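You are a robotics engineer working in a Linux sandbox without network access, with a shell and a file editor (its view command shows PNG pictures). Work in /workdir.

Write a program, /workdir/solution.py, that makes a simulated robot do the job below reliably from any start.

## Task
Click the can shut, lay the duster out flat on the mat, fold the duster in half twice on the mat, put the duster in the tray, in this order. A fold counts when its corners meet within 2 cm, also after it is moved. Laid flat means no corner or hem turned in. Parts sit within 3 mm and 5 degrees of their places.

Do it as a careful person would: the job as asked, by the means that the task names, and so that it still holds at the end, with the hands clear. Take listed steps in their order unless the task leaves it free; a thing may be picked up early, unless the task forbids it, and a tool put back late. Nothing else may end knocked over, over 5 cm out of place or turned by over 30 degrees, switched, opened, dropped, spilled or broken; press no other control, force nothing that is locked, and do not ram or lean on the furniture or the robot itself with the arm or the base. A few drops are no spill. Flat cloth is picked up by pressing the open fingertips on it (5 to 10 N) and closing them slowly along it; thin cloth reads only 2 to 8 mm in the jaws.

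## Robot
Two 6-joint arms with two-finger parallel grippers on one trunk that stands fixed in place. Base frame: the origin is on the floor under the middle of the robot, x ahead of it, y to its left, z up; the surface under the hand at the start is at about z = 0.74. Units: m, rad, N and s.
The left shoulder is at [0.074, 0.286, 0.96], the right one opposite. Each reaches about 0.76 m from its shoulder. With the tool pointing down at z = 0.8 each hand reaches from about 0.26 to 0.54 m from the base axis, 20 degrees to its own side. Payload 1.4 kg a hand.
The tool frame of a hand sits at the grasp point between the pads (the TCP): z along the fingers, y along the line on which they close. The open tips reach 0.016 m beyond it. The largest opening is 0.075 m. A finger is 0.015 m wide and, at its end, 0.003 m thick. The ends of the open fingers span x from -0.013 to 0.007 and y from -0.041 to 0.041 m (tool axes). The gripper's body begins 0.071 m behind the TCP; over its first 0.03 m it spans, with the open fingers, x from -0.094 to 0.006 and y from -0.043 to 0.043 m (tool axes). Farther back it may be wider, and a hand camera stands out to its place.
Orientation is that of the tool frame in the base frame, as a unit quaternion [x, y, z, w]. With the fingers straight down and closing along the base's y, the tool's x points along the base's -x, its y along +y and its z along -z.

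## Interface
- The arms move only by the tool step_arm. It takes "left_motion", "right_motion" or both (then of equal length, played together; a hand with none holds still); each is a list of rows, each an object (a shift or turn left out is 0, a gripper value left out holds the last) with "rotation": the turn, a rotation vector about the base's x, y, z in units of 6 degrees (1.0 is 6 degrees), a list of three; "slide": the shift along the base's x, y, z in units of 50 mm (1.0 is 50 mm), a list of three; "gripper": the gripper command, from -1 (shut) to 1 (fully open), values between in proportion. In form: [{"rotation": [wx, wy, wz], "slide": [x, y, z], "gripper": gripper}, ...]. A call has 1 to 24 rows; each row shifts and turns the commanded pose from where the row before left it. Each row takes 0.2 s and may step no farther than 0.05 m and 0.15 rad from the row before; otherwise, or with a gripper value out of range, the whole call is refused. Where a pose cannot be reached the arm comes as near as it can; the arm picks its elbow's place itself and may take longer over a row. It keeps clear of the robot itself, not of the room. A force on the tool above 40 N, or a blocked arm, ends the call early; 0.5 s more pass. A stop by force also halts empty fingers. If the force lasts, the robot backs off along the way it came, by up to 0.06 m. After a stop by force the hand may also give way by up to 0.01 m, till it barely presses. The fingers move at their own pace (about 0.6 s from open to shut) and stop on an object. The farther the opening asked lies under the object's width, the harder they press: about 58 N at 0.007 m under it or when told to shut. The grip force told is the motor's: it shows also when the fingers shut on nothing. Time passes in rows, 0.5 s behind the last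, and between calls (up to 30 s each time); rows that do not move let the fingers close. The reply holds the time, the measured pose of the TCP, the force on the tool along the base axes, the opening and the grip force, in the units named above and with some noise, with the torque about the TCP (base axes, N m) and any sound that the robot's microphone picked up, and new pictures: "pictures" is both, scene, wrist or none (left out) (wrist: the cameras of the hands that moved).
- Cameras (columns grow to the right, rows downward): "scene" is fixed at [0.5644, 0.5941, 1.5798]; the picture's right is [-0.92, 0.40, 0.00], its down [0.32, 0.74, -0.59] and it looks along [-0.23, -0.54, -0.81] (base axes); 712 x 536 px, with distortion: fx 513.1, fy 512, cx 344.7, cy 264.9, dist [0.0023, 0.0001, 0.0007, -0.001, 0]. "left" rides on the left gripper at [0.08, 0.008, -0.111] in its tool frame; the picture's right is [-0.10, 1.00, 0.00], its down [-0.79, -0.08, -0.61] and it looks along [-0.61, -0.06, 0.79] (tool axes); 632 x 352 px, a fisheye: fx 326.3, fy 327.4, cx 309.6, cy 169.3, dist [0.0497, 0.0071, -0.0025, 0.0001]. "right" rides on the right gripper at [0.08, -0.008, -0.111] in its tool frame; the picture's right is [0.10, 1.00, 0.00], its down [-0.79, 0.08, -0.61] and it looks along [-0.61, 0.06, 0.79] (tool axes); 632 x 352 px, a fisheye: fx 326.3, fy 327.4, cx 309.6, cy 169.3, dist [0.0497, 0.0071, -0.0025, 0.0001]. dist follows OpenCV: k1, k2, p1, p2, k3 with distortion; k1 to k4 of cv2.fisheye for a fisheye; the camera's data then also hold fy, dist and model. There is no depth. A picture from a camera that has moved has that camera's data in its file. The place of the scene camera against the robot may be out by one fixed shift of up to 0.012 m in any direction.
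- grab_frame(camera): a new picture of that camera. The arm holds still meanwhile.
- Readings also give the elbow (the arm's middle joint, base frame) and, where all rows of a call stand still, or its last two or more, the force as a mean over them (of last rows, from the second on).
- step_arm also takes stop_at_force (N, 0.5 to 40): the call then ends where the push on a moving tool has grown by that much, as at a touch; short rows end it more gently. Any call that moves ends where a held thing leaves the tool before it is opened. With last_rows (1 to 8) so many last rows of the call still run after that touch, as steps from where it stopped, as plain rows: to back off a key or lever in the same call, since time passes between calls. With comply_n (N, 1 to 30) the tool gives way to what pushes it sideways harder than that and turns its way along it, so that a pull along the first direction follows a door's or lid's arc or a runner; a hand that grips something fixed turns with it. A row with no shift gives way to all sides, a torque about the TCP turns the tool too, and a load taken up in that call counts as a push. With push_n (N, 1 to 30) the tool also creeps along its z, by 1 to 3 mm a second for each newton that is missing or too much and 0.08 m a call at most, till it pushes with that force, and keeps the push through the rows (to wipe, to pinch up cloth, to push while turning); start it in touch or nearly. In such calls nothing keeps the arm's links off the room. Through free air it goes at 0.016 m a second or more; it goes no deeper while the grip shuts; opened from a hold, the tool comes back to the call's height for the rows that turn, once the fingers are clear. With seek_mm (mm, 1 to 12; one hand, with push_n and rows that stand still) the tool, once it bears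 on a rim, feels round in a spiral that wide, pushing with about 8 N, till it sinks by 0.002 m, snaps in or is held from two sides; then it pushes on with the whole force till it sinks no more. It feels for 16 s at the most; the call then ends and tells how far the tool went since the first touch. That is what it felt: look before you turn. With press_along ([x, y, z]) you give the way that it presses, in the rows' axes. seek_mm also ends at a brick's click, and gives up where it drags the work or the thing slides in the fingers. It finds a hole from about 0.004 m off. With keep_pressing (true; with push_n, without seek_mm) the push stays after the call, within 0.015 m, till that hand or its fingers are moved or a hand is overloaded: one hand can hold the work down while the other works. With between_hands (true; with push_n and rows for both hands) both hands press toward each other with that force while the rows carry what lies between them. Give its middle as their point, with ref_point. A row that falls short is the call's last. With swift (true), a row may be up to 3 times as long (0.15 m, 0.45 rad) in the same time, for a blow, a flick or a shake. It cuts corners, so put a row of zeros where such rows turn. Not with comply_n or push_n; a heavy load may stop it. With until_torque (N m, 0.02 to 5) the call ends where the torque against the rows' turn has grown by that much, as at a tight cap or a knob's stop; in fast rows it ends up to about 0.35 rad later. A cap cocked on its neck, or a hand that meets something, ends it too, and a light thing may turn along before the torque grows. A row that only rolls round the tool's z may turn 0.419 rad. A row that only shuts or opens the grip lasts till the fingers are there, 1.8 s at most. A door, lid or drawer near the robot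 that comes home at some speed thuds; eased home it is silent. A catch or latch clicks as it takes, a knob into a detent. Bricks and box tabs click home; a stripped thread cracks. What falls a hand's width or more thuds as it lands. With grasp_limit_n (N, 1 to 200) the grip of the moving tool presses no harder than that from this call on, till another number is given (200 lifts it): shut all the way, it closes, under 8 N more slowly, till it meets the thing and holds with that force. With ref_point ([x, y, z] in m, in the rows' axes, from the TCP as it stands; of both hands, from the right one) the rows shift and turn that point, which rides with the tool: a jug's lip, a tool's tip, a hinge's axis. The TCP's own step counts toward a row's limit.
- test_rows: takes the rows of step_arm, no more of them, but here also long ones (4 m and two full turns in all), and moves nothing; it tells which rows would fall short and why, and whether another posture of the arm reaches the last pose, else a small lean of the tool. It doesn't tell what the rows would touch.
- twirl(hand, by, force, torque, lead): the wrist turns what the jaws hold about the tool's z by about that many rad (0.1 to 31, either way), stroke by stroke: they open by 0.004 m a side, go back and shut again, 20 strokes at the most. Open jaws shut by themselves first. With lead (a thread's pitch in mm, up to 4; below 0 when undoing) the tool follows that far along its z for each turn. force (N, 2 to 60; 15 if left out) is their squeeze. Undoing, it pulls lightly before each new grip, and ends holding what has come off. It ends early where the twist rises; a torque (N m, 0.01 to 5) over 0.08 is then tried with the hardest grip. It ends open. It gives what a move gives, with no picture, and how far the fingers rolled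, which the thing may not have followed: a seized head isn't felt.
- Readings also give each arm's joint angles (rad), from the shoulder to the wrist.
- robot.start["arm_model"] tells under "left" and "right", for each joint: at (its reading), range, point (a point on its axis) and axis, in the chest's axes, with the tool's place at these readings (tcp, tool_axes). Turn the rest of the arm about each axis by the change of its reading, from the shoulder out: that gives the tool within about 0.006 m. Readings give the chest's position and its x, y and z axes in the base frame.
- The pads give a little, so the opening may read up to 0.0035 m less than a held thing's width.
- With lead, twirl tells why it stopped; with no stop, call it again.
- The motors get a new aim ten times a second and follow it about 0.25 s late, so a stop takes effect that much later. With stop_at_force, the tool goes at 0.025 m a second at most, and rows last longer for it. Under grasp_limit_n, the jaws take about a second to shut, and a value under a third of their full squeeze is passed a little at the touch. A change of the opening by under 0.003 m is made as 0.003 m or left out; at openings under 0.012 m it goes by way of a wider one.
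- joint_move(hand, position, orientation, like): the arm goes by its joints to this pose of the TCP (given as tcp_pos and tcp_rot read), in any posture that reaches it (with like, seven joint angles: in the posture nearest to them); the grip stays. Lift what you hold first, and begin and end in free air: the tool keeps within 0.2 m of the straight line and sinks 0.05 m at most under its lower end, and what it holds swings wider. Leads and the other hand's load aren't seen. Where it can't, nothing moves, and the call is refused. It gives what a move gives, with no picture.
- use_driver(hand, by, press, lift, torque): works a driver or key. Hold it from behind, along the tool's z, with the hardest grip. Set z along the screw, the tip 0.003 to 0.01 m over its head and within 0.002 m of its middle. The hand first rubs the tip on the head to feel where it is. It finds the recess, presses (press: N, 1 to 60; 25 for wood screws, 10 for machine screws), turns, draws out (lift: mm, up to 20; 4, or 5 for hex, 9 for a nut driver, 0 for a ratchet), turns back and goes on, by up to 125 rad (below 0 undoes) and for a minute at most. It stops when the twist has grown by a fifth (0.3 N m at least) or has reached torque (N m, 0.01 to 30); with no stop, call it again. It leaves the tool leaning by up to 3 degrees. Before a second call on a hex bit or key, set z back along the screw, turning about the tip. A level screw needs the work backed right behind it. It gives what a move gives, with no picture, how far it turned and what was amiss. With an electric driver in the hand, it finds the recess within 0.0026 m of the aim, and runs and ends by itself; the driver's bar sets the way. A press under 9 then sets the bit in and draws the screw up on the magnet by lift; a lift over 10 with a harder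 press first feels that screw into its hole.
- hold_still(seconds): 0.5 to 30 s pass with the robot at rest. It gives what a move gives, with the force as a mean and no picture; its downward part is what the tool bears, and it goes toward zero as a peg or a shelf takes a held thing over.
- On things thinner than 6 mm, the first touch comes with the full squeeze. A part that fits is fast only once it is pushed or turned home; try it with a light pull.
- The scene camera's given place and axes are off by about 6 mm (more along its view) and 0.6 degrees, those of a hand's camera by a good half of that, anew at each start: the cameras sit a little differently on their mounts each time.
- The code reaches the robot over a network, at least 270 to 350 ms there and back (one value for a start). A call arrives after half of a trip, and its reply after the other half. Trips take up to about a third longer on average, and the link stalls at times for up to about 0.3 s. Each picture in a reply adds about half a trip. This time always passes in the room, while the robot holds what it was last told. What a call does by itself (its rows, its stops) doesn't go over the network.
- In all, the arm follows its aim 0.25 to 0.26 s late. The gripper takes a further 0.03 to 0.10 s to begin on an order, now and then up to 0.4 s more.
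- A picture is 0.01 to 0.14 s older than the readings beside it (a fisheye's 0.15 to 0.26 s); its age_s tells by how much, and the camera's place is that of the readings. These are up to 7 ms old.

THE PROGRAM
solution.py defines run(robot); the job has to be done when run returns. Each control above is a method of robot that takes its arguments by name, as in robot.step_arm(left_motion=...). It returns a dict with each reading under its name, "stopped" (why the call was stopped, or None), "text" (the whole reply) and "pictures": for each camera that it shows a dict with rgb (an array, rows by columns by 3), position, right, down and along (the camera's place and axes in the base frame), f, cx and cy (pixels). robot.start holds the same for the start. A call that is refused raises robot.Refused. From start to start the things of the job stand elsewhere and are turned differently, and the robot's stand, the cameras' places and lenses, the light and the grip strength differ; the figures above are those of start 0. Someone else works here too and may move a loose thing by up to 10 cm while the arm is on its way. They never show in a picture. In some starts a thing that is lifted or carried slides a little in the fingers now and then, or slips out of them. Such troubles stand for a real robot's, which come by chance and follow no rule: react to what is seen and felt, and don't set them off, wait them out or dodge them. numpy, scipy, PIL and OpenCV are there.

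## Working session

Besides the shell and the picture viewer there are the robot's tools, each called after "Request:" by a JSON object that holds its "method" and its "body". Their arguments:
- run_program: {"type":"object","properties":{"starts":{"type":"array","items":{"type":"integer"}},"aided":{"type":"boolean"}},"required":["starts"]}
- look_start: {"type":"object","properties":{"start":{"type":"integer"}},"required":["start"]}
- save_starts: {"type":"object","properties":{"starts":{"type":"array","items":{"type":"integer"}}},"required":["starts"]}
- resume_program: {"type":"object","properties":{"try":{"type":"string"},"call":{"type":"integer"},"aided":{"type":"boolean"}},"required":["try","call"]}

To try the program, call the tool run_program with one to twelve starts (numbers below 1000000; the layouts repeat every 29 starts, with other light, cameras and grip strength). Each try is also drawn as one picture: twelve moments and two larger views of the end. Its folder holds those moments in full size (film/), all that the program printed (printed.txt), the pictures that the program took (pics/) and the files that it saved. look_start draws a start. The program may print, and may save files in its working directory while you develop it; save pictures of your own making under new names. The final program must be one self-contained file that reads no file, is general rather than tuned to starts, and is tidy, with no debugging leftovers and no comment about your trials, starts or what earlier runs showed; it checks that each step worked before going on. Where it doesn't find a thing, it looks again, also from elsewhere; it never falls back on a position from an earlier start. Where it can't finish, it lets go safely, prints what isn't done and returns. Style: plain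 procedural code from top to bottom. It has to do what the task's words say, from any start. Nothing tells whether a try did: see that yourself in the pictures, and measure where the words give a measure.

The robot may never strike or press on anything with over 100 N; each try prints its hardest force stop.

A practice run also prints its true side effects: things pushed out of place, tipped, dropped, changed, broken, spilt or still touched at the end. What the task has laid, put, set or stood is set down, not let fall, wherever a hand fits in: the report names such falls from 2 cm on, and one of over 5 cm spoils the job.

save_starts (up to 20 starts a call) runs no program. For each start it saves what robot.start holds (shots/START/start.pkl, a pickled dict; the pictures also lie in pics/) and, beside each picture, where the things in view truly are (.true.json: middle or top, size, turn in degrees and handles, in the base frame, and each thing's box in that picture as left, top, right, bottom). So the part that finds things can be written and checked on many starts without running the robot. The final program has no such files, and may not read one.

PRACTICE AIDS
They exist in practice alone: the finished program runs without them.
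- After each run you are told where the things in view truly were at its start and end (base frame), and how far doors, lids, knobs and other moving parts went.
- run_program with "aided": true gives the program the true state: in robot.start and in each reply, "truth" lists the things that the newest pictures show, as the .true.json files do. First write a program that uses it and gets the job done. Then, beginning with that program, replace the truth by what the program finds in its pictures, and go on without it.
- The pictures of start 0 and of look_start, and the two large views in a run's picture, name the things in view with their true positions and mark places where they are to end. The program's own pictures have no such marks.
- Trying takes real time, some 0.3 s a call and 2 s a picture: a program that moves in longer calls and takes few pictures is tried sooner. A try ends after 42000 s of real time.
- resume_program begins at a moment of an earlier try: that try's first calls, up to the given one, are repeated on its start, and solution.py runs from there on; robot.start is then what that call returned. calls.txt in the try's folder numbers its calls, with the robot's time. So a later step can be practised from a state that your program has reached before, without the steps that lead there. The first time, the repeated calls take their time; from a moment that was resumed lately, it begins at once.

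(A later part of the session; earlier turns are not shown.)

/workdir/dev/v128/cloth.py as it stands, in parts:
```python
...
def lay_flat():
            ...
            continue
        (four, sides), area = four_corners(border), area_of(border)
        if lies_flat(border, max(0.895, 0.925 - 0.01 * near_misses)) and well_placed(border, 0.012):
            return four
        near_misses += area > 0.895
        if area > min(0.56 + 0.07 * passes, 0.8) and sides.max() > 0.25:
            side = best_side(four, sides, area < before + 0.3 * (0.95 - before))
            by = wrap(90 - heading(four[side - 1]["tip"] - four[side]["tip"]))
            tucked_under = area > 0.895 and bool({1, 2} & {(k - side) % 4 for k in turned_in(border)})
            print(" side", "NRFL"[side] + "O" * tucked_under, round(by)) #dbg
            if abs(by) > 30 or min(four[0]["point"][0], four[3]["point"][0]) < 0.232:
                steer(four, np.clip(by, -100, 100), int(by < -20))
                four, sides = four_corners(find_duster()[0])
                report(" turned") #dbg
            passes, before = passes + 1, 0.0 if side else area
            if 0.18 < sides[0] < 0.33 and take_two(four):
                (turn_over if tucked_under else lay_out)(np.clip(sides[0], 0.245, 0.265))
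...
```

```bash
cd /workdir/dev; cat see.py things.py; cat dbg.py; diff v128/dbg.py dbg.py; cat e51.py e57.py e63.py
```

```text
# ---------------------------------------------------------------- seeing the duster

HEM = 0.297
STEP = 0.002


def covered(view):
    """The pixels that the robot itself fills."""
    log = view["log"]
    mask = tidy((np.ptp(log, axis=2) < 0.22) & (log.max(2) < 4.3), 5).astype(np.uint8)
    if view["name"] == "scene":
        return mask
    points = project(view, hand_points(*to_true(view["name"], view["pivot"], view["tool"]), view["opening"]))
    fingers = points[:30].reshape(5, 2, 3, 2)
    for part in (fingers[:, 0], fingers[:, 1], fingers[4]):
        cv2.fillConvexPoly(mask, cv2.convexHull(part.reshape(-1, 2).astype(np.int32)), 1)
    return cv2.dilate(mask, np.ones((9, 9), np.uint8))


def duster_borders(view, centre, half, level=0.003):
    """The outlines of the duster's visible parts, largest first: points anticlockwise in even steps, and which are not hidden."""
    cell = 0.0015 if half > 0.2 else 0.001
    grid, log, seen = overhead(view, centre, half, level, cell)
    hidden = ~seen | (overhead(dict(view, log=covered(view)), centre, half, level, cell)[1] > 0)
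    hidden[[0, -1]] = hidden[:, [0, -1]] = True
    hidden = cv2.dilate(hidden.astype(np.uint8), np.ones((5, 5), np.uint8)) > 0
    borders = []
    for part in blobs(tidy(colour(log, "yellow") & seen), 0.0005 / cell ** 2):
        columns, rows = max(cv2.findContours(part.astype(np.uint8), cv2.RETR_EXTERNAL, cv2.CHAIN_APPROX_NONE)[0], key=len)[:, 0].T
        points = sum(np.roll(grid[rows, columns], k, axis=0) for k in (-1, 0, 1)) / 3
        walked = np.r_[0, np.cumsum(np.linalg.norm(np.diff(points, axis=0), axis=1))]
        picks = np.searchsorted(walked, np.arange(0, walked[-1], STEP))
        if cv2.contourArea(points.astype(np.float32), True) < 0:
            picks = picks[::-1]
        borders.append((points[picks], ~hidden[rows, columns][picks]))
    return borders


def duster_border(view, centre, half, level=0.003):
    return (duster_borders(view, centre, half, level) or [(np.zeros((0, 2)), np.zeros(0, bool))])[0]


def hem_from(border, sure, start, way):
    """The straight stretch of outline that leaves a point: a point on it, its direction and its length."""
    found = border[start], unit(border[(start + 10 * way) % len(border)] - border[start]), 0.0
    for reach in (0.025, 0.04, 0.06, 0.08, 0.12, 0.16, 0.2, 0.25):
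        picks = (start + way * np.arange(4, int(reach / STEP))) % len(border)
        middle = border[picks].mean(0)
        along, across = np.linalg.svd(border[picks] - middle, full_matrices=False)[2]
        if not sure[picks].all() or np.abs((border[picks] - middle) @ across).max() > 0.002 + 0.025 * reach:
            break
        found = (middle, along * np.sign(along @ found[1]), reach) if reach < 0.1 else found[:2] + (reach,)
    return found


def corners_of(border, sure):
    """The outline's tips. Ways and hems are the directions and straight lengths to the right and left, seen from outside."""
    ahead, behind = np.roll(border, -10, axis=0) - border, np.roll(border, 10, axis=0) - border
    angles = np.degrees(np.arctan2(behind[:, 1], behind[:, 0]) - np.arctan2(ahead[:, 1], ahead[:, 0])) % 360
    sharpest = np.min([np.roll(angles, k) for k in range(-7, 8)], axis=0) if len(border) else angles
    corners = []
    for i in np.nonzero((angles == sharpest) & (angles < 140) & sure)[0]:
        (a, right, hem_a), (b, left, hem_b) = hem_from(border, sure, i, 1), hem_from(border, sure, i, -1)
        angle, tip = (heading(left) - heading(right)) % 360, border[i]
        if 60 < angle < 120 and min(hem_a, hem_b) > 0:
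            tip = a + right * np.linalg.solve(np.c_[right, -left], b - a)[0]
        blunt = np.linalg.norm(border - tip, axis=1).min()
        corners.append({"tip": tip, "point": border[i], "angle": angle, "inward": heading(right) + angle / 2, "ways": (right, left),
                        "hems": (hem_a, hem_b), "blunt": blunt, "clean": abs(angle - 90) < 15 and min(hem_a, hem_b) > 0.03 and blunt < 0.008})
    return corners


def corners_in(view, centre, half, level=0.003):
    return [corner for part in duster_borders(view, centre, half, level) for corner in corners_of(*part)]


def area_of(border):
    """An outline's area as a share of the whole duster's."""
    return cv2.contourArea(border.astype(np.float32)) / HEM ** 2 if len(border) else 0.0


def corner_at(border, sure, point, inward):
    """The corner at a point of an outline; where the outline is round, a blunt one stands in."""
    near = [c for c in corners_of(border, sure) if length(c["point"] - point) < 0.012 and abs(wrap(c["inward"] - inward)) < 50]
    blunt = {"tip": point, "point": point, "angle": 180, "inward": inward, "ways": (direction(inward - 45), direction(inward + 45)),
             "hems": (0, 0), "blunt": 0.02, "clean": False}
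    return min(near, key=lambda c: length(c["point"] - point), default=blunt)


def outermost(parts, outward, centre=(0, 0), reach=np.inf):
    """The visible corner that stands out farthest in a direction, within reach of a point, or None."""
    found = []
    for border, sure in parts:
        points = border[sure & (np.linalg.norm(border - centre, axis=1) < reach)]
        if len(points):
            found.append(corner_at(border, sure, points[np.argmax(points @ direction(outward))], outward + 180))
    return max(found, key=lambda c: c["point"] @ direction(outward), default=None)


def four_corners(border, face=0.0):
    """The outline's corners toward near right, far right, far left and near left, and the sides that end at them."""
    if not len(border):
        return None, np.zeros(4)
    four = [outermost([(border, np.ones(len(border), bool))], face + outward) for outward in (-135, -45, 45, 135)]
    return four, np.array([length(four[k]["tip"] - four[k - 1]["tip"]) for k in range(4)])


def beyond_mat(border):
    """How far an outline reaches over the mat's edge."""
    x, y, turn, a, b = S["mat"]
    return float((np.abs((border - [x, y]) @ rot([0, 0, turn])[:2, :2]) - [a, b]).max())


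def layer_gap(view, near, inward, level):
    """At a folded corner: the tip that all layers' hems frame, and how far apart the layers' own tips lie. Edges show as fine shadows."""
    grid, log, seen = overhead(view, near + 0.03 * direction(inward), 0.075, level, 0.0005)
    hems, lost = np.array([direction(inward - 45), direction(inward + 45)]), 0.04
    cloth = blobs(tidy(colour(log, "yellow") & seen), 8000)
    if not cloth:
        return near, lost
    shade = cv2.GaussianBlur(log[..., :2].mean(2), (0, 0), 1.3)
    slope = np.dstack([cv2.Sobel(shade, -1, 0, 1), cv2.Sobel(shade, -1, 1, 0)])
    slope /= np.median(np.linalg.norm(slope[cloth[0]], axis=1)) + 1e-6
    steep = np.linalg.norm(slope, axis=2)
    plain = cloth[0] & ~np.any(blobs((steep > 2.4) & (np.abs(slope @ direction(inward)) > 0.3 * steep), 70), axis=0)
    top = blobs(cv2.distanceTransform(plain.astype(np.uint8), cv2.DIST_L2, 5) > 10, 1000)

    def tip_of(mask, reach):
        inside = grid[mask] @ hems.T
        return inside[inside.sum(1) < inside.sum(1).min() + reach].min(0) @ hems

    tip = tip_of(cloth[0], 0.03)
    depth = (grid - tip) @ hems.T
    inner = (cv2.erode(cloth[0].astype(np.uint8), np.ones((21, 21), np.uint8)) > 0) & (depth.min(2) > 0.026) & (depth.sum(2) < 0.1)
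    flap = (np.abs(slope[inner] @ direction(inward)) > 3.5).sum()
    DBG[:] = grid, log, top and top[0], ~plain, flap, [] #dbg
    if not top or flap > 200:
        return tip, lost
    tips = [tip_of(top[0], 0.008) - 0.011 * direction(inward)]
    for k, short in enumerate(hems @ (tips[0] - tip)):
        if short > 0.007:
            tips.append(tip_of(cloth[0] & (depth[..., k] < short - 0.004), 0.004))
    DBG[5] = tips #dbg
    return tip, max(length(a - b) for a in tips for b in tips + [tip])


# ---------------------------------------------------------------- finding things

CAN = {"colour": "wax", "radius": 0.0255, "height": 0.038}
LID = {"colour": "greenish", "radius": 0.0285, "height": 0.012}
TRAY_SIDE, TRAY_HEIGHT = 0.225, 0.03


def ring_mean(image, inner, outer):
    steps = np.arange(-int(outer), int(outer) + 1)
    far = np.hypot(*np.meshgrid(steps, steps))
    kernel = ((far >= inner) & (far <= outer)).astype(np.float32)
    return cv2.filter2D(image.astype(np.float32), -1, kernel / kernel.sum())


def find_disc(view, disc, centre, reach, level=None):
    """The middle of a round top within reach of a point, and how much of its rim shows (0 to 1)."""
    cell = 0.002 if reach > 0.2 else 0.001 if reach > 0.03 else 0.0005
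    level, place = level or disc["height"], camera_pose(view)[0]
    grid, log, seen = overhead(view, centre, reach + disc["radius"] + 0.02, level, cell)
    log = cv2.GaussianBlur(log, (0, 0), 0.8)
    toward, drop = (place[:2] - centre[:2]) / cell, disc["height"] / (place[2] - TABLE - level + disc["height"])
    gx, gy = (cv2.Sobel(log, -1, *order) / (8000 * cell) for order in ((0, 1), (1, 0)))
    radius, score = disc["radius"] / cell, np.zeros(seen.shape, np.float32)
    for angle in range(0, 180, 6):
        c, s = direction(angle)
        edge = np.linalg.norm(c * gx + s * gy, axis=2) - np.linalg.norm(c * gy - s * gx, axis=2)
        edge = (np.clip(edge, 0, None) / (np.abs(edge) + 0.04) * seen).astype(np.float32)
        for spoke in (radius * direction(angle), -radius * direction(angle)):
            foot = reach < 0.03 and (toward - spoke) @ spoke > 0
            rims = [(spoke, 0.4), (spoke + drop * (toward - spoke), 0.6)] if foot else [(spoke, 1.0)]
            for (x, y), weight in rims:
                score += weight / 60 * cv2.warpAffine(edge, np.float32([[1, 0, -y], [0, 1, -x]]), edge.shape)
    paint = colour(log, disc["colour"]) & seen
    score *= (ring_mean(paint, 0, 0.85 * radius) > 0.45) & (np.linalg.norm(grid - centre[:2], axis=2) < reach)
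    if disc is CAN:
        score *= 1 - ring_mean(paint, 1.15 * radius, 1.35 * radius)
    best = np.unravel_index(score.argmax(), score.shape)
    near = np.clip(score - 0.85 * score[best], 0, None) * (np.linalg.norm(grid - grid[best], axis=2) < 0.005) + 1e-12
    return np.tensordot(near, grid, 2) / near.sum(), float(score[best])


def find_tray(view):
    """The tray's middle and turn, or None if the view does not show all of it."""
    cell, centre = 0.002, S["mat"][:2] + [0, 0.25]
    grid, foot, _ = overhead(view, centre, 0.36, 0.002, cell)
    _, rim, seen = overhead(view, centre, 0.36, TRAY_HEIGHT, cell)
    for part in blobs(tidy(colour(foot, "blue") & colour(rim, "blue") & seen), 0.01 / cell ** 2):
        middle, size, turn = cv2.minAreaRect(grid[part].astype(np.float32))
        if np.abs(np.array(size) - TRAY_SIDE).max() < 0.022:
            return np.array(middle), wrap(turn, 90)
    return None


def ring(centre, radius, top):
    return np.array([above(centre + radius * direction(a), top) for a in range(0, 360, 15)])


def clutter(view, centre, reach):
    """Posts on the coloured things that lie round a point."""
    grid, log, seen = overhead(view, centre, reach, 0.005, 0.003)
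    mask = tidy((np.ptp(log, axis=2) > 0.45) & (log.max(2) > 4) & ~colour(log, "green") & seen, 2)
    return np.c_[grid[mask], np.where(colour(log, "yellow")[mask], TABLE + 0.06, TABLE + 0.03)][::2]


def hand_view(hand):
    return views()[hand] if hand in S["reply"].get("pictures", {}) else picture_of(hand)


def viewpoint(xy, R, distance):
    return above(xy, 0.0) - distance * R[:, 2] + 0.5 * max(0, distance - 0.06) * R[:, 0]


def hover(hand, xy, R, distance, width=OPEN):
    """Look at a point from this far back along the fingers."""
    travel({hand: reaching(hand, viewpoint(xy, R, distance), R)}, 0.1, {hand: width}, pictures="wrist")
    return hand_view(hand)


def overlook(hand, xy, distance=0.26):
    """Look down on a point from high up, leaning no more than the arm needs."""
    turns = [tool(heading(xy - shoulder(hand)[:2]) + off, pitch) for pitch in range(0, 45, 5) for off in (0, -45, 45, -90, 90)]
    return hover(hand, xy, max(turns, key=lambda R: min(0.2, margin(hand, viewpoint(xy, R, distance), R))), distance)


def search(disc, hand):
    """Find a disc in the scene picture, or else by sweeping the hand's camera over the table."""
    centre = S["mat"][:2] + [0, -0.2]
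    xy, score = find_disc(look(), disc, centre, 0.4)
    for spot in centre + [(-0.08, -0.05), (0.06, -0.05), (-0.08, -0.25), (0.0, 0.12)]:
        if score > 0.35:
            break
        xy, score = find_disc(overlook(hand, spot, 0.2), disc, spot, 0.22)
    return xy if score > 0.35 else None


def search_tray():
    """Find the tray in the scene picture, or else from high above with the left hand's camera."""
    tray = find_tray(look())
    for dx, dy in ((0.0, 0.3), (-0.06, 0.25), (0.06, 0.35)):
        if tray is None:
            tray = find_tray(overlook("left", S["mat"][:2] + [dx, dy]))
    return tray


def tray_posts(middle, turn):
    along = np.linspace(-1, 1, 21)[:, None]
    return np.array([above(xy, TRAY_HEIGHT) for a in turn + np.arange(0, 360, 90)
                     for xy in middle + TRAY_SIDE / 2 * (direction(a) + along * direction(a + 90))])
import time, pickle, os
np.set_printoptions(precision=3, suppress=True, linewidth=170)
T0 = time.time()
def truth(name="duster"):
    for cam in ("scene", "right", "left"):
        g = S["robot"].grab_frame(camera=cam); r = [t for t in g["truth"] if t["name"] == name]
        if cam == "scene": LAST[:] = [g["pictures"][cam]]
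        if r: return r[0]
    return {"centre": None}
def frame():
    m = np.array([t for t in S["robot"].start["truth"] if t["name"] == "mat"][0]["top"]) if "off" not in S else None
    if m is not None: S["off"] = m
    return lambda p: np.r_[S["mat"][:2], 0] + (np.array(p) - S["off"] * [1, 1, 0]) @ rot([0, 0, S["mat"][2]]).T
def cloth(tag=""):
    t = truth(); c = frame()(t["own_corners"])
    d = [round(float(np.linalg.norm(c[i] - c[j])), 3) for i, j in [(0, 1), (1, 2), (2, 3), (3, 0), (0, 2), (1, 3)]]
    print("%.0f" % S["reply"]["time"], tag, c.round(3).tolist(), t["lies_open"], t["top_z"], d)
    return c
def show(tag, hands=HANDS):
    r = S["reply"]
    print("%.0f %s" % (r["time"], tag), *["%s p%s aim%s f%s o%.4f" % (h[0], pose(h)[0], aim(h)[0], r[h + "_wrist_force"], r[h + "_opening"]) for h in hands], (r["stopped"] or "")[24:90])
def keep():
    pickle.dump({k: v for k, v in S.items() if k not in ("robot", "reply")}, open("state.pkl", "wb"))
def restore(robot, name):
    robot.start["pictures"] = robot.grab_frame(camera="scene")["pictures"]; begin(robot); a = S["aim"]
    S.update(pickle.load(open("/workdir/runs/%s/state.pkl" % name, "rb"))); [restart(h) for h in HANDS]
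def both(x,yc,w,h,yaw=25,step=0.025,least=15,**o):
    move({hd: posed(hd,above((x,yc+w/2*SIDE[hd]),h),-yaw*SIDE[hd],least,65) for hd in HANDS},step,**o)
def note(tag):
    c = frame()(truth()["own_corners"]); 
    print("%.0f"%S["reply"]["time"], tag, (c*100).round(0).astype(int).tolist(), *["%s%s %.1f"%(h[0],(pose(h)[0]*100).round(0).astype(int).tolist(),opening(h)*1000) for h in HANDS if opening(h)<0.03])
    return c
def dists(c): return [round(length(c[i]-c[j])*100) for i,j in [(0,1),(1,2),(2,3),(3,0),(0,2),(1,3)]]
def startno(): return int(os.getcwd().split('start')[-1])
def true_corners(): return frame()(truth()['own_corners'])
def report(tag):
    t=truth(); c=frame()(t['own_corners']); print(tag,'open %.2f top %.3f'%(t['lies_open'],t['top_z']),dists(c)); return c,frame()(t['centre']),t['lies_open']
import sys
_play=play
def play(paths,widths=None,**o):
    ok=_play(paths,widths,**o); r=S['reply']; f=sys._getframe(1); names=[]
    while f and len(names)<3:
        if f.f_code.co_name not in ('move','shift','grip','<genexpr>'): names.append(f.f_code.co_name)
        f=f.f_back
    with open('log.txt','a') as out:
        print('%.0f'%r['time'],'<'.join(names[:2]),*['%s %s d%s y%.0f p%.0f r%.1f f%s o%.1f'%(h[0],np.round((pose(h)[0]-TABLE*UP)*1000).astype(int),np.round((aim(h)[0]-pose(h)[0])*1000).astype(int),heading(pose(h)[1][:,1])-90,np.degrees(np.arcsin(-pose(h)[1][2,0])),np.degrees(np.arcsin(pose(h)[1][2,1])),np.round(r[h+'_wrist_force']).astype(int),opening(h)*1000) for h in paths],'STOP '+r['stopped'][:110] if r['stopped'] else '',r.get('heard') or '',*[l[:150] for l in r['text'].split('\n') if not l.startswith(('left_','right_','left joints','right joints','time','chest','stopped','heard')) and 'picture' not in l and l.strip()],file=out)
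    return ok
def pairs(tag):
    t=truth(); c=frame()(t['own_corners']); print(tag,'open %.2f top %.3f'%(t['lies_open'],t['top_z']),((c-TABLE*UP)*1000).round().astype(int).tolist(),[round(length(c[i]-c[j])*1000) for i,j in [(0,1),(1,2),(2,3),(3,0),(0,2),(1,3)]]); return c
import builtins
def print(*a,file=None):
    if file is not None: return builtins.print(*a,file=file)
    with open('notes.txt','a') as out: builtins.print(*a,file=out)
LAST=[]; COUNT=[0]
def shot(tag):
    v=make_view('scene',S['reply'],LAST[0]); size=315; c=S['mat'][:2]+[-0.01,0.03]; g=np.linspace(0.25,-0.25,size); X,Y=np.meshgrid(c[0]+g,c[1]+g,indexing='ij')
    px=project(v,np.c_[X.ravel(),Y.ravel(),np.full(X.size,TABLE+0.003)]).reshape(size,size,2); COUNT[0]+=1
    cv2.imwrite('s%03d_%s.jpg'%(COUNT[0],tag.strip().replace(' ','_').replace('?','')),sample(v['rgb'],px)[:,:,::-1]); return COUNT[0]
def report(tag):
    t=truth(); c=frame()(t['own_corners']); print('#%d'%shot('%s %.2f'%(tag,t['lies_open'])),tag.strip(),'%.2f'%t['lies_open'],dists(c),'z',np.round((c[:,2]-TABLE)*100).astype(int)); return c
def pairs(tag):
    t=truth(); c=frame()(t['own_corners']); print('#%d'%shot(tag),tag.strip(),'%.2f'%t['lies_open'],((c-TABLE*UP)*1000).round().astype(int).tolist(),sorted(round(length(c[i]-c[j])*1000) for i,j in [(0,1),(1,2),(2,3),(3,0),(0,2),(1,3)])); return c
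def mark(tag):
    print('== %s t=%.0f'%(tag,S['reply']['time'])); keep()
def film(hand,tag):
    im=(S['reply'] if hand in S['reply'].get('pictures',{}) else S['robot'].grab_frame(camera=hand))['pictures'][hand]['rgb'][::-1,::-1,::-1]; COUNT[0]+=1; cv2.imwrite('w%03d_%s.jpg'%(COUNT[0],tag),im)
def pairs(tag):
    t=truth(); c=frame()(t['own_corners']); c=c[np.argsort(c[:,1])]
    print('#%d'%shot(tag),tag.strip(),'%.2f'%t['lies_open'],((c-TABLE*UP)*1000).round().astype(int).tolist(),[d for d in sorted(round(length(c[i]-c[j])*1000) for i,j in [(0,1),(1,2),(2,3),(3,0),(0,2),(1,3)]) if d<200][-2:]); return c
def pop_queue():
    L=open('/workdir/dev/queue.txt').read().strip().split('\n'); open('/workdir/dev/queue.txt','w').write('\n'.join(L[1:]+L[:1])); return eval(L[0])
def peek(hand, tag, tip, inward):
    v = hover(hand, tip + 0.015 * direction(inward), posed(hand, above(tip, 0.06), inward)[1], 0.06, OPEN); c = pairs(tag + hand[0])
    pickle.dump(({k: x for k, x in v.items() if k != "log"}, {k: x for k, x in S.items() if k in ("error", "tip", "mat", "white", "tray")}, c, tip, inward), open("p%03d_%s.pkl" % (COUNT[0], tag), "wb"))
DBG=[]
def keep_view(v, hand, tag, tip, gap, inward, level):
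    tag='tray' if level>0.01 else 'twice' if level>0.005 else 'once'; c = pairs(tag + hand[0]); print(' gap %.0f e%d'%(gap*1000,DBG[4] if DBG else -1))
    pickle.dump(({k: x for k, x in v.items() if k != "log"}, {k: x for k, x in S.items() if k in ("error", "tip", "mat", "white", "tray")}, c, tip, inward), open("p%03d_%s.pkl" % (COUNT[0], tag), "wb"))
_fold_once=fold_once
def fold_once(four):
    c=true_corners(); S['roles']=[int(np.argmin(np.linalg.norm(c[:,:2]-four[k]['point'],axis=1))) for k in (0,1,2,3)]; return _fold_once(four)
def pairs(tag):
    t=truth(); c=frame()(t['own_corners']); c=c[S.get('roles',np.argsort(c[:,2]))]
    print('#%d'%shot(tag),tag.strip(),'%.2f'%t['lies_open'],((c-TABLE*UP)*1000).round().astype(int).tolist()); return c
def closeup(hand, c, tag):
    spot=c["point"]+0.02*direction(c["inward"]); yaw=heading(spot-shoulder(hand)[:2]); yaw+=np.clip(wrap(c["inward"]-yaw),-60,60)
    v=hover(hand, spot+0.02*direction(yaw), posed(hand, above(spot,0.08), yaw)[1], 0.07); t=true_corners(); k=np.argmin(np.linalg.norm(t[:,:2]-c["point"],axis=1))
    im=v["rgb"][...,::-1].copy(); u,w=project(v,t[k])[0]; cv2.circle(im,(int(u),int(w)),2,(0,0,255),-1); u,w=project(v,above(spot,0))[0]
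    COUNT[0]+=1; cv2.imwrite("s%03d_%s.jpg"%(COUNT[0],tag),cv2.resize(cv2.getRectSubPix(im,(200,200),(float(u),float(w)))[::-1,::-1],(315,315)))
    print("#%d"%COUNT[0],tag,((t[k]-TABLE*UP)*1000).round(),"diag %.0f"%(length(t[k]-t[k-2])*1000))
def side_truth(v, hand, tag, tip, inward):
    c=true_corners()[S["roles"]]; c=c if length(c[0]-c[1])<0.1 else c[:2] if hand=="right" else c[2:]; COUNT[0]+=1
    pickle.dump(({k: x for k, x in v.items() if k != "log"}, {k: x for k, x in S.items() if k in ("error", "tip", "mat", "white", "tray")}, c, tip, inward), open("p%03d_%s.pkl" % (COUNT[0], tag), "wb"))
    cv2.imwrite('w%03d_%s.jpg'%(COUNT[0],tag),v['rgb'][::-1,::-1,::-1]); return c.mean(0)[:2]
81c81
<     c=true_corners(); S['roles']=[int(np.argmin(np.linalg.norm(c[:,:2]-four[k]['point'],axis=1))) for k in (1,0,3,2)]; return _fold_once(four)
---
>     c=true_corners(); S['roles']=[int(np.argmin(np.linalg.norm(c[:,:2]-four[k]['point'],axis=1))) for k in (0,1,2,3)]; return _fold_once(four)
92c92
<     c=true_corners()[S["roles"]]; c=c[:2] if hand=="right" else c[2:]; COUNT[0]+=1
---
>     c=true_corners()[S["roles"]]; c=c if length(c[0]-c[1])<0.1 else c[:2] if hand=="right" else c[2:]; COUNT[0]+=1
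V={}; LIMIT=1500
def setup(): pass
V={}; LIMIT=9999
def setup(): pass
def run(robot):
    V.update(pop_queue()); restore(robot, "%s_start%d" % (V.get("run","112"),startno())); print(V); S["meet"]=0.03
    print(fold_again()); four = square_corners(find_duster()[0]); corners_meet(four)
V={}; LIMIT=9999
def setup(): pass
def run(robot):
    V.update(pop_queue()); restore(robot, "%s_start%d" % (V.get("run","112"),startno())); print(V)
    def rel(tag):
        c=true_corners()[S["roles"]]*1000; shot(tag); d=c[:,None]-c[None]; print(tag,"%d/%d"%(np.linalg.norm(d[...,:2],axis=2).max(),np.linalg.norm(d,axis=2).max()),*["%d,%d,%d"%tuple(v) for v in c[1:]-c[0]],"@",(c[0]-pose("right")[0]*1000).round(),"o%.1f %.1f"%(opening("left")*1000,opening("right")*1000))
    def scene(tag):
        im=robot.grab_frame(camera="scene")["pictures"]["scene"]["rgb"][::-1,::-1,::-1]; COUNT[0]+=1; cv2.imwrite('w%03d_%s.jpg'%(COUNT[0],tag),im[90:442,40:672])
    if V.get("first"):
        tips=[c["tip"] for c in four_corners(find_duster()[0])[0]]; c=true_corners(); S['roles']=[int(np.argmin(np.linalg.norm(c[:,:2]-tips[k],axis=1))) for k in (1,0,3,2)]
        take_side("right",tips[0],tips[1],BITES); take_side("left",tips[3],tips[2],BITES); S["span"]=held_span(HEM-0.016)
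        sweep(between_hands(),S["span"],[(0,0.06),(0,0.24)],90); mark("held")
    def book(xy,span,level,toe,tilt,lean=0,ahead=0):
        return {h:reaching(h,p,tilted(R,direction(90),-tilt*SIDE[h]-ahead)) for h,(p,R) in {h:(above(xy+[0,s*span/2],level),tool(-s*toe,lean)) for h,s in SIDE.items()}.items()}
    start=np.array([0.38,-0.16]); here=between_hands()
    follow([book(here+(start-here)*(1-t/90),0.035+(S["span"]-0.035)*np.sin(np.radians(t)),0.25,t,28*(1-t/90),V["lean"]*(1-t/90)) for t in (75,60,45,30,15,0)],0.02)
    rel("hang"); film("right","hang"); film("left","hang"); scene("hang")
    follow([book(start+[0,a],0.035,l,0,28,V["lean"]*l/0.2) for a,l in ((0,0.2),(0.1,0.12),(0.2,0.04),(0.26,0.015))],0.02)
    rel("laid"); film("right","laid"); film("left","laid")
    goal=pose("left")[0]; release(["left"]); park(["left"]); move({"right":(above(goal,0.015),posed("right",goal,0)[1])},0.01,rest=1); rel("on"); release(["right"]); park(); rel("done")
```

```bash
cd /workdir/dev; mkdir -p v138; cp core.py things.py can.py tray.py see.py cloth.py fold.py main.py dbg.py v138/; cp v116/fold.py v116/main.py v116/cloth.py .; cp v128/dbg.py .; sed -i 's/tucked_under = area > 0.895/tucked_under = area > 0.82/; /^SPAN = /d' cloth.py; ./m.sh e51.py; python3 rel.py 116; cat rel.py
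```

```text
dups ['play', 'fold_once', 'report', 'pairs']
shadow cloth in layer_gap
undefined run {'refusal'}
--- 121 
  flat t=427|mr-0/0:0|ml2/-4:-9|L -10,4,1 g1|R -7,4,-1 g12|st[301,137,298,144]|o7.9|sq[164,148]|twice 11/15 (-8,6,-1 -8,5,10 2,11,9) g21|twice 13/15 (-9,6,-1 -8,5,8 -3,13,7) g20|
  flat t=1013|mr6/-15:3|mr9/-14:3|ml1/1:-7|L 2,1,15 g1|R 0,7,5 g16|st[303,125,307,143]|o4.0|sq[149,168]|twice 19/20 (-6,5,3 9,-8,0 3,6,11) g21 e58|twice 19/19 (-6,5,2 8,-8,0 2,6,9) g21 e83|
  flat t=1526|mr4/-8:-3|ml6/-4:6|L -10,-3,0 g2|R -12,3,7 g5|st[294,140,311,143]|o2.5|st[277,142,300,139]|o3.2|st[280,142,303,143]|o9.0|sq[167,149]|twice 31/37 (-14,5,7 -4,15,22 -5,31,20) g40 e822|twice 31/37 (-14,5,5 -6,12,18 -7,31,19) g40 e460|Not done: fold 
--- 122 
  flat t=280|mr3/-5:-2|ml-3/1:-8|L 6,-10,21 g1|R -6,8,7 g10|st[297,139,292,143]|o2.8|st[298,142,292,130]|o4.3|sq[153,156]|twice 22/22 (-6,10,4 6,-9,2 0,10,10) g22 e156|twice 22/23 (-6,9,2 6,-9,0 -4,11,8) g40 e482|
  flat t=804|mr0/-6:-3|ml3/6:7|L -10,1,4 g4|R -8,-1,0 g1|st[292,140,296,146]|o7.4|sq[150,150]|twice 21/27 (-6,-2,2 -5,0,14 1,18,20) g15|sq[150,150]|o4.3|scoop 21/28|rim 22/26|sq[152,150]|trayl 22/26 (-3,-3,3 -3,1,13 -3,19,18) g15|home 22/26|The job is done
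--- 123 
  flat t=559|mr4/-1:1|ml-1/-3:-5|L -7,-4,0 g6|R -12,0,6 g4|st[293,140,293,143]|o7.6|sq[148,153]|twice 16/20 (-12,2,7 -6,7,13 -2,15,14) g20|twice 17/22 (-12,2,5 -6,6,11 -2,16,15) g24|
  flat t=1495|mr-1/-3:2|ml3/-9:-5|L -5,-2,4 g7|R -5,-5,3 g1|st[297,143,289,137]|o4.2|sq[161,153]|twice 23/25 (-8,4,2 -6,-19,13 -5,-4,17) g17|twice 23/24 (-8,3,2 -7,-20,9 -6,-4,18) g18|Not done: fold 
--- 124 
  flat t=315|mr-3/-34:-34|mr2/-18:-18|ml3/4:4|L -12,3,-3 g3|R 12,2,5 g9|st[300,137,290,143]|o6.7|sq[167,151]|twice 16/18 (9,-3,4 8,-4,12 16,1,10) g15|sq[167,152]|o3.7|scoop 16/18|rim 19/20|sq[166,146]|trayl 20/21 (10,0,4 15,6,8 18,9,8) g21|
  flat t=1018|mr-4/4:-6|ml1/-3:-5|L -4,13,5 g2|R -27,20,-1 g34|
  flat False t=1534|Not done: lay t
--- 125 
  flat False t=1590|Not done: lay t
--- 126 
  flat t=334|mr-0/-1:1|ml-3/-0:-2|L -8,-1,6 g2|R -5,0,3 g1|st[303,140,290,142]|o3.8|sq[163,152]|twice 26/26 (-6,0,3 3,-4,2 20,-2,7) g25|twice 18/18 (-6,0,3 2,-4,2 12,-2,6) g13|sq[161,152]|o3.5|scoop 17/17|rim 19/19|sq[159,149]|trayl 17/17 (-1,-2,2 11,1,2 15,4,6) g19|
  flat t=1346|mr-2/7:3|ml-0/1:-3|L -7,5,3 g3|R -7,5,6 g6|st[294,139,297,147]|o8.8|sq[161,150]|twice 26/28 (-8,5,2 2,0,14 6,26,9) g29 e109|twice 26/26 (-9,4,2 1,-2,11 3,24,8) g11 e76|sq[159,149]|o3.5|scoop 26/26|rim 24/25|sq[153,161]|trayl 32/33 (-5,0,3 5,0,11 -10,29,4) g40 e467|Not done: fold 
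--- 127 
  flat t=1270|mr-6/-24:-28|mr2/-10:-14|ml3/-1:-4|L -8,4,-2 g5|R -12,1,0 g4|st[306,117,307,137]|sq[144,306]|
  flat False t=1816|Not done: lay t
--- 128 
  flat t=456|mr-0/-1:-0|ml4/-4:1|L -12,1,0 g1|R -11,0,-1 g2|st[301,138,305,143]|o4.3|sq[166,151]|twice 59/59 (-12,1,1 -12,-8,6 41,19,3) g40 e271|twice 26/26 (-12,2,1 -12,-7,3 -19,18,4) g40 e370|
  flat t=1259|mr-1/1:-6|ml2/0:5|L -9,3,2 g0|R -5,8,9 g12|st[301,141,297,144]|o2.7|st[304,140,315,137]|o3.2|st[293,142,297,137]|o3.1|sq[171,153]|twice 24/28 (-7,14,0 7,-6,15 13,6,16) g23 e23|twice 29/32 (-7,16,0 7,-10,13 9,6,16) g24|Not done: fold 
--- 129 
  flat t=389|mr-2/-1:-2|ml-1/-1:0|L -5,0,2 g2|R 3,3,6 g5|st[301,140,292,137]|o8.2|sq[156,153]|twice 14/17 (1,3,3 2,0,10 10,11,10) g14 e97|sq[157,154]|o3.8|scoop 13/16|rim 9/11|sq[155,153]|trayl 11/12 (0,-1,4 4,-5,9 2,6,11) g13|home 11/13|The job is done
--- 130 
  flat t=423|mr3/-27:-20|mr4/-5:4|ml2/-2:-2|L -11,-3,-2 g5|R -3,0,0 g0|st[295,141,289,141]|o7.0|sq[154,150]|twice 14/17 (-3,0,1 1,0,12 10,7,10) g16|twice 12/15 (-4,0,1 0,1,12 7,6,10) g17|
  flat t=1522|mr-1/-1:0|ml5/-7:1|L -6,-2,4 g4 e5|R -9,0,1 g3|st[292,141,290,135]|o6.2|sq[151,153]|twice 16/25 (-10,2,2 5,-4,16 5,8,22) g15|sq[151,153]|o3.6|scoop 16/24|rim 9/20|sq[152,149]|trayl 8/19 (-6,-2,1 1,-1,8 -4,6,18) g9|home 10/20|The job is done
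--- 131 
  flat t=507|mr-2/8:3|mr1/8:3|ml2/-9:-3|L -3,-1,2 g0|R -5,0,12 g1|st[303,145,299,142]|o5.7|sq[154,156]|twice 7/14 (-5,0,4 1,-5,8 2,-1,14) g11|sq[154,156]|o3.7|scoop 10/15|rim 10/19|sq[151,152]|trayl 8/19 (-1,-1,7 7,-5,10 6,1,18) g11|home 8/18|The job is done
--- 132 
  flat t=342|mr4/-2:-0|ml3/-4:-4|L -12,-3,7 g2|R -5,2,0 g3|st[296,136,283,141]|o7.2|sq[212,147]|
  flat t=862|mr-2/4:2|ml5/-6:3|L -12,-4,0 g6|R -14,2,0 g4|st[291,142,292,137]|o7.0|sq[157,149]|twice 17/20 (-13,2,5 -10,4,16 1,12,16) g16|sq[157,150]|o3.5|scoop 23/24|rim 24/25|sq[158,152]|trayl 22/24 (-7,-3,5 1,-1,15 11,11,14) g19|
  flat t=1394|mr-6/-17:-25|mr4/10:3|ml2/-4:-2|L -5,15,0 g5|R -15,26,15 g36 e18|Not done: fold 
import sys,glob,re,numpy as np
# rel.py RUN [starts]: corner offsets per stage, compact; order LR UR UL LL
for r in ['/workdir/runs/%s_start%s'%(sys.argv[1],s) for s in sys.argv[2:]] or sorted(glob.glob('/workdir/runs/%s_*'%sys.argv[1]),key=lambda r:int(r.split('start')[1])):
    out=[]
    for l in open(r+'/notes.txt'):
        m=re.match(r'#(\d+) (\w+) ([\d.]+) (\[\[.*\]\])',l); l=l.rstrip()
        if m and m.group(2) not in ('truly','lifted','coming','released'):
            c=np.array(eval(m.group(4))); f=lambda v:'%d,%d,%d'%tuple(v); t=m.group(2)
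            if t=='oncer': out.append('R '+f(c[1]-c[0]))
            elif t=='hang': out.append('h%d,%d,%d'%tuple(c[1:,2]-c[0,2]))
            elif t=='oncel': out.append('L '+f(c[2]-c[3]))
            else:
                d=c[:,None]-c[None]; out.append('%s %d/%d'%(t[:5],np.linalg.norm(d[...,:2],axis=2).max(),np.linalg.norm(d,axis=2).max())+(' ('+' '.join(f(v) for v in c[1:]-c[0])+')' if t not in ('scooped','raised','rim','down','home') else ''))
        elif l.startswith(' gap'): out[-1]+=re.sub(r' \(.*\)| e0$','',l).replace('gap ','g')
        elif l.startswith(' scoop'): out.append('o'+l.split()[-1])
        elif l.startswith(' middle'): out.append('m%s%s/%s'%(l.split()[1],l.split()[3],l.split()[5]))
        elif l.startswith(' ridge'): out.append(re.sub(' +',' ',l[7:].replace('surplus ','s').replace('got ','@').replace('in ','i')).replace('[ ','['))
        elif l.startswith(' behind') and float(l.split()[1])>0.3: out.append('BEHIND')
        elif l.startswith('== flat'): out.append('\n  '+l[3:].replace('True ',''))
        elif re.match('strip|square',l): out.append(l[:2]+str([round(float(x)*1000) for x in re.search(r'\[(.*?)\]',l).group(1).split()]).replace(' ',''))
        elif re.match(r'Not|The |{',l): out.append(l[:90] if l[0]=='{' else l[:15])
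    print('---',r.split('start')[1],'|'.join(out))
```

```bash
cd /workdir/dev; for r in 107 108 109 110 111 112 113 114 115; do echo "== $r $(ls -d ../runs/${r}_* | wc -l)"; done; python3 rel.py 112 | cut -c1-260 | head -60; cat can.py tray.py
```

```text
== 107 12
== 108 1
== 109 1
== 110 0
== 111 0
== 112 12
== 113 1
== 114 1
== 115 1
--- 34 
  flat t=549|mr-4/-3|ml3/4|L -11,7,4 g3|R -6,4,16 g14|st[287,130,293,138]|o4.3|sq[148,162]|twice 28/28 (-6,5,17 5,2,7 21,13,13) g40 e309|twice 22/25 (-6,5,17 5,2,5 15,12,16) g40 e298|
  flat False t=1038|Not done: lay t
--- 60 
  flat t=298|mr0/3|ml1/3|L -7,0,2 g3|R -3,4,5 g8|st[304,130,284,141]|o4.0|sq[151,172]|twice 13/14 (-4,3,1 3,-8,8 7,1,8) g13|sq[151,171]|sq[150,167]|twice 13/14 (-4,3,1 3,-8,8 7,1,9) g13|sq[150,167]|o2.5|scoop 12/14|rim 16/18|sq[162,155]|trayl 14/17 (0,-1,2 12,
--- 62 
  flat t=348|mr0/3|ml4/6|L -38,5,5 g1|R -32,5,8 g7|st[279,144,293,146]|o2.9|sq[163,152]|twice 33/34 (-33,7,7 -19,-1,9 -7,12,23) g30 e141|twice 34/34 (-34,6,5 -20,-1,8 -18,11,19) g21|
  flat False t=862|Not done: lay t
--- 64 
  flat t=604|mr2/3|ml0/3|L -10,3,-8 g10|R -17,0,0 g4|st[305,146,298,134]|o4.1|sq[156,156]|twice 22/27 (-17,3,0 -18,-3,15 -15,17,15) g22|twice 25/27 (-18,4,0 -22,-4,12 -21,14,12) g18|sq[158,157]|o4.3|scoop 23/27|rim 27/29|sq[160,154]|trayl 29/31 (-13,-6,0 -15,-
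--- 65 
  flat t=354|mr-1/3|ml-0/2|L -4,1,5 g3|R -11,4,3 g4|st[297,140,295,141]|o2.9|sq[159,152]|twice 90/90 (-11,4,6 -11,-9,10 39,66,6) g40 e515|twice 29/29 (-11,3,4 -10,-10,6 -21,17,12) g40 e334|
  flat t=777|mr3/4|ml-1/4|L -4,-6,1 g4|R -8,4,0 g3|st[293,138,295,144]|o6.5|sq[150,151]|twice 12/18 (-7,2,0 -12,1,14 -7,2,13) g6|sq[150,152]|o3.5|scoop 9/16|rim 3/16|sq[154,144]|trayl 6/17 (-3,2,1 -4,5,15 -2,3,17) g3|home 6/16|The job is done
--- 66 
  flat t=347|mr-0/3|ml2/6|L -7,4,1 g2|R -3,6,6 g6|st[303,147,302,148]|o4.0|sq[157,151]|twice 14/15 (-2,4,2 -4,-10,7 -2,0,11) g10|sq[158,151]|o3.0|scoop 13/13|rim 14/18|sq[150,155]|trayl 12/17 (0,-1,3 6,-11,12 -1,-1,12) g11|home 12/17|The job is done
--- 68 
  flat t=332|mr-1/0|ml-1/-2|L -10,1,8 g1|R -9,2,2 g4|st[300,140,295,141]|o4.0|sq[170,150]|twice 16/17 (-8,3,2 -4,-3,7 4,11,12) g17|sq[170,151]|o4.0|scoop 13/17|rim 17/17|sq[153,152]|trayl 17/17 (-6,-1,3 -1,-5,8 -1,12,10) g15|home 18/18|The job is done
--- 70 
  flat t=287|mr-1/4|ml0/2|L -4,0,0 g3|R -7,2,6 g3|st[297,139,293,137]|o4.1|sq[157,153]|twice 13/19 (-7,2,6 -7,3,15 -5,13,13) g14|sq[157,153]|o4.1|scoop 13/19|rim 10/17|sq[150,155]|trayl 11/17 (-1,-4,7 1,-6,16 -4,4,15) g10|home 11/17|The job is done
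--- 72 
  flat False t=996|Not done: lay t
--- 75 
  flat t=285|mr1/2|ml1/3|L -23,18,5 g1|R -8,2,5 g2|st[293,139,287,138]|st[291,139,286,138]|o5.9|sq[152,155]|twice 30/31 (-8,2,1 -5,-9,6 12,16,16) g20 e92|twice 24/25 (-8,2,2 -4,-9,7 7,13,14) g19 e179|
  flat t=775|mr4/5|ml-5/-2|L -4,-4,13 g1|R -17,4,15 g6|st[290,150,293,140]|o7.0|sq[149,153]|twice 17/20 (-17,2,4 -16,1,5 -13,8,14) g14|sq[150,153]|o4.8|scoop 18/21|rim 18/20|sq[160,147]|trayl 19/21 (-9,2,7 -14,2,4 -17,9,10) g12|home 22/24|The job is done
--- 84 
  flat t=601|mr-0/3|ml-0/6|L -12,-2,0 g4|R -11,0,-1 g2|st[297,150,303,154]|o7.0|sq[164,160]|twice 15/17 (-11,1,0 -6,-1,10 3,7,9) g21|twice 15/18 (-11,0,0 -7,-1,10 2,8,10) g23|
  flat False t=1151|Not done: lay t
--- 102 
  flat t=517|mr-1/5|ml1/2|L -4,12,6 g2|R -32,18,5 g36|
  flat False t=1154|Not done: lay t


# ---------------------------------------------------------------- the can

def stance(hand, places, width, posts, leans=(0, -5, 5, -10, 10, -15, 15, 20)):
    """The turn at each of these places, and one lean for all, that is easy to reach and clear of the posts."""
    def best_turn(p, lean):
        outward = heading(p - shoulder(hand))
        return min((abs(off) / 90 + 30 * max(0, 0.2 - margin(hand, p, tool(outward + off, lean)))
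                    + 150 * max(0, 0.025 - clearance(hand_points(p, tool(outward + off, lean), width), posts)), outward + off)
                   for off in range(-90, 91, 15))

    options = {lean: [best_turn(p, lean) for p in places] for lean in leans}
    lean = min(leans, key=lambda lean: abs(lean) / 20 + sum(cost for cost, _ in options[lean]))
    return [tool(yaw, lean) for _, yaw in options[lean]], lean


def take_lid(hand, lid, level, can):
    """Grip the lid, which lies at this height; gives the hand's lean, or None."""
    places, posts = [above(lid, level + 0.002), above(can, 0.032)], np.zeros((0, 3))
    for distance, reach in ((0.12, 0.13), (0.04, 0.025)):
        (R, _), lean = stance(hand, places, OPEN, posts)
        travel({hand: (places[0] - distance * R[:, 2], R)}, 0.1, {hand: OPEN}, pictures="wrist")
        view = hand_view(hand)
        lid, score = find_disc(view, LID, lid, reach, level + LID["height"])
        if score < 0.35:
            return None
        places[0] = above(lid, level + 0.002)
        if level == 0:
            posts = clutter(view, lid, 0.12)
    spot = places[0] + 0.004 * R[:, 0] * [1, 1, 0]
    if lower(hand, spot, R):
        S["lid_level"] = height(hand) - level
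        grip([hand], [0], grasp_limit_n=24)
    return lean if 0.05 < opening(hand) < 0.064 else None


def seat_lid(hand, can, lean):
    """Carry the lid to the can and feel it down over the rim; gives the can's place, or None."""
    aside, level, width = 0.075, 0.085, 6
    for _ in range(6):
        (R,), _ = stance(hand, [above(can, 0.032)], 0.06, np.zeros((0, 3)), [lean])
        side = R[:, 1] * np.sign(R[:, 1] @ (S["lid_from"][0] - above(can, 0.04)))
        travel({hand: (above(can, 0.04) + aside * side - (level - 0.04) * R[:, 2] - 0.015 * R[:, 0], R)}, 0.085, pictures="wrist")
        view, tip = hand_view(hand), pose(hand)[0][:2]
        lid, rim = find_disc(view, LID, tip, 0.02, height(hand) + LID["height"] - S["lid_level"])
        if rim < 0.3 or opening(hand) < 0.05:
            return None
        seen, rim = find_disc(view, CAN, can, 0.13)
        print("can", seen, rim, lid - tip) #dbg
        ready = rim > 0.35 and length(seen - can) < 0.025 and aside > 0
        can, aside, level = (seen, 0.075, 0.085) if rim > 0.35 else (can, 0.075 - aside, 0.18)
        if ready:
            spot = tip + find_disc(view, CAN, can, 0.01)[0] - lid
            travel({hand: (above(spot, 0.056), R)}, 0.085)
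            settle({hand: (above(spot, 0.047), R)}, 0.0015, 4)
            grip([hand], [0] * 8, push_n=8, seek_mm=width, press_along=[0, 0, -1])
            show("seek", [hand]) #dbg
            if length(pose(hand)[0][:2] - spot) > 0.012:
                return None
            if height(hand) - S["lid_level"] < 0.035 or width > 8:
                return can
            width += 2
    return None


def put_lid_down(hand):
    """Set a lid that is still in the hand back on the table, and open the hand."""
    if 0.045 < opening(hand) < 0.07:
        travel({hand: (S["lid_from"][0] + 0.02 * UP, S["lid_from"][1])}, 0.085)
        shift([hand], -0.025 * UP, 0.005, stop_at_force=5)
    grip([hand], [OPEN] * 2, grasp_limit_n=200)


def clicked():
    return "snap" in S["heard"] or "click" in S["heard"]


def press_lid(hand, can):
    """Press on the lid with the fingertips, unless wax shows beside it; gives where it lies, or None."""
    R = aim(hand)[1]
    move({hand: (above(can, 0.04) - 0.045 * R[:, 2], R)}, 0.02, rest=2, pictures="wrist")
    view, S["lid_top"] = hand_view(hand), 0.048
    lid, score = find_disc(view, LID, can, 0.025, 0.045)
    if score < 0.35:
        return None
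    askew = colour(overhead(view, can, 0.019, CAN["height"], 0.001)[1], "wax").mean() > 0.08
    print("askew %.2f" % colour(overhead(view, can, 0.019, CAN["height"], 0.001)[1], "wax").mean(), lid - can) #dbg
    for off in (0.004, -0.006):
        if clicked() or askew:
            break
        spot = lid + off * R[:2, 0]
        move({hand: (above(spot, 0.065), R)}, 0.02, {hand: 0.02}, rest=2)
        settle({hand: (above(spot, 0.056), R)})
        press([hand], 0.02, 7, push_n=12, press_along=[0, 0, -1])
        for force in (21, 30):
            if not (clicked() or S["reply"]["stopped"]):
                grip([hand], [0.02] * 8, push_n=force, press_along=[0, 0, -1])
        S["lid_top"] = height(hand)
        show("press", [hand]) #dbg
        move({hand: (above(aim(hand)[0], 0.09), R)}, 0.012, rest=1)
        travel({hand: aim(hand)}, 0.05)
    return lid


def close_can():
    hand, lid, level = "right", None, 0.0
    for _ in range(9):
        if level == 0:
            park()
            can, lid = search(CAN, hand), search(LID, hand)
            if can is None or lid is None:
                continue
        lean = take_lid(hand, lid, level, can)
        S["lid_from"], S["heard"], level = pose(hand), "", 0.0
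        can = None if lean is None else seat_lid(hand, can, lean)
        if can is None:
            put_lid_down(hand)
            continue
        grip([hand], [OPEN] * 2, grasp_limit_n=200)
        lid = press_lid(hand, can)
        if clicked():
            S["can"] = can
            return True
        if lid is not None:
            level = S["lid_top"] - LID["height"]
    return False


def slide_can():
    """Slide the shut can a little to the right if it stands too close to the mat for the duster."""
    hand = "right"
    for _ in range(3):
        goal = np.array([S["can"][0], S["mat"][1] - S["mat"][4] - 0.048])
        if S["can"][1] < goal[1] + 0.01:
            break
        if take_lid(hand, S["can"], 0.031, goal) is not None:
            place = above(goal, height(hand)), pose(hand)[1]
            shift([hand], place[0] - pose(hand)[0], 0.008)
            settle({hand: place}, 0.004, 1)
            S["can"] = pose(hand)[0][:2]
        grip([hand], [OPEN] * 2, grasp_limit_n=200)
        shift([hand], 0.05 * UP, 0.02)


# ---------------------------------------------------------------- the tray

def wall_grip(tray, wall, along, flip, lean):
    """The hand's pose on one of the tray's walls."""
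    middle, turn = tray
    xy = middle + (TRAY_SIDE / 2 - 0.003) * direction(turn + wall) + along * direction(turn + wall + 90)
    return above(xy, 0.013), tool(turn + wall + flip, lean)


def slide_tray(tray, goal, posts):
    """Slide the tray by one wall; gives the hand's poses at the start and the end, or None."""
    hand = "left"
    goal = goal[0], tray[1] + wrap(goal[1] - tray[1], 90)

    def cost(choice):
        poses = [wall_grip(place, *choice) for place in (tray, goal)]
        return (abs(choice[1]) * 10 + abs(choice[3]) / 20 + 30 * max(0, 0.3 - min(margin(hand, *p) for p in poses))
                + sum(abs(wrap(heading(-R[:, 0]) - heading(p - shoulder(hand)))) / 180 for p, R in poses)
                + 150 * max(0, 0.03 - min(clearance(hand_points(*p, 0.045), posts) for p in poses)))

    choice = min(((wall, along, flip, lean) for wall in (0, 90, 180, 270) for along in (-0.06, 0, 0.06)
                  for flip in (-90, 90) for lean in (0, 10, 20)), key=cost)
    p, R = wall_grip(tray, *choice)
    travel({hand: (p + 0.035 * UP, R)}, widths={hand: 0.045})
    settle({hand: (p + 0.03 * UP, R)}, 0.004)
    if not (shift([hand], -0.028 * UP, 0.005, stop_at_force=8) and settle({hand: (p, R)}, 0.003)):
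        return None
    grip([hand], [0], grasp_limit_n=25)
    if not 0.0015 < opening(hand) < 0.012:
        return None
    before, off = pose(hand), aim(hand)[0] - pose(hand)[0]
    rows = int(max(length(goal[0] - tray[0]) / 0.015, abs(goal[1] - tray[1]) / 4)) + 1
    path = [wall_grip((tray[0] + t * (goal[0] - tray[0]), tray[1] + t * (goal[1] - tray[1])), *choice) for t in np.arange(1, rows + 1) / rows]
    play({hand: [(q + off * UP, Q) for q, Q in path] + [None] * 2})
    settle({hand: path[-1]}, 0.004, 1)
    return before, pose(hand)


def move_tray(goal, posts, tolerance):
    """Bring the tray to a place, looking after each slide. The place that it came from is kept."""
    slid = None
    for attempt in range(5):
        tray = search_tray()
        if tray is None:
            park()
            continue
        if slid and "tray_home" not in S:
            (p0, R0), (p1, R1) = slid
            back = R0 @ R1.T
            S["tray_home"] = p0[:2] + back[:2, :2] @ (tray[0] - p1[:2]), tray[1] + heading(back[:, 0])
        S["tray"], place = tray, goal(tray)
        if length(place[0] - tray[0]) < tolerance and abs(wrap(place[1] - tray[1], 90)) < 6:
            return True
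        if attempt < 4:
            slid = slide_tray(tray, place, posts)
            grip(["left"], [0.045] * 2, grasp_limit_n=200)
            shift(["left"], 0.06 * UP, 0.02)
            park()
    return False


def clear_mat():
    """Slide the tray off the mat, to its left."""
    x, y, turn, _, half = S["mat"]
    return move_tray(lambda tray: (np.array([np.clip(tray[0][0], x - 0.05, 0.5), y + half + 0.145]), np.degrees(turn)), np.zeros((0, 3)), 0.015)ls: cannot access '../runs/110_*': No such file or directory
ls: cannot access '../runs/111_*': No such file or directory
```

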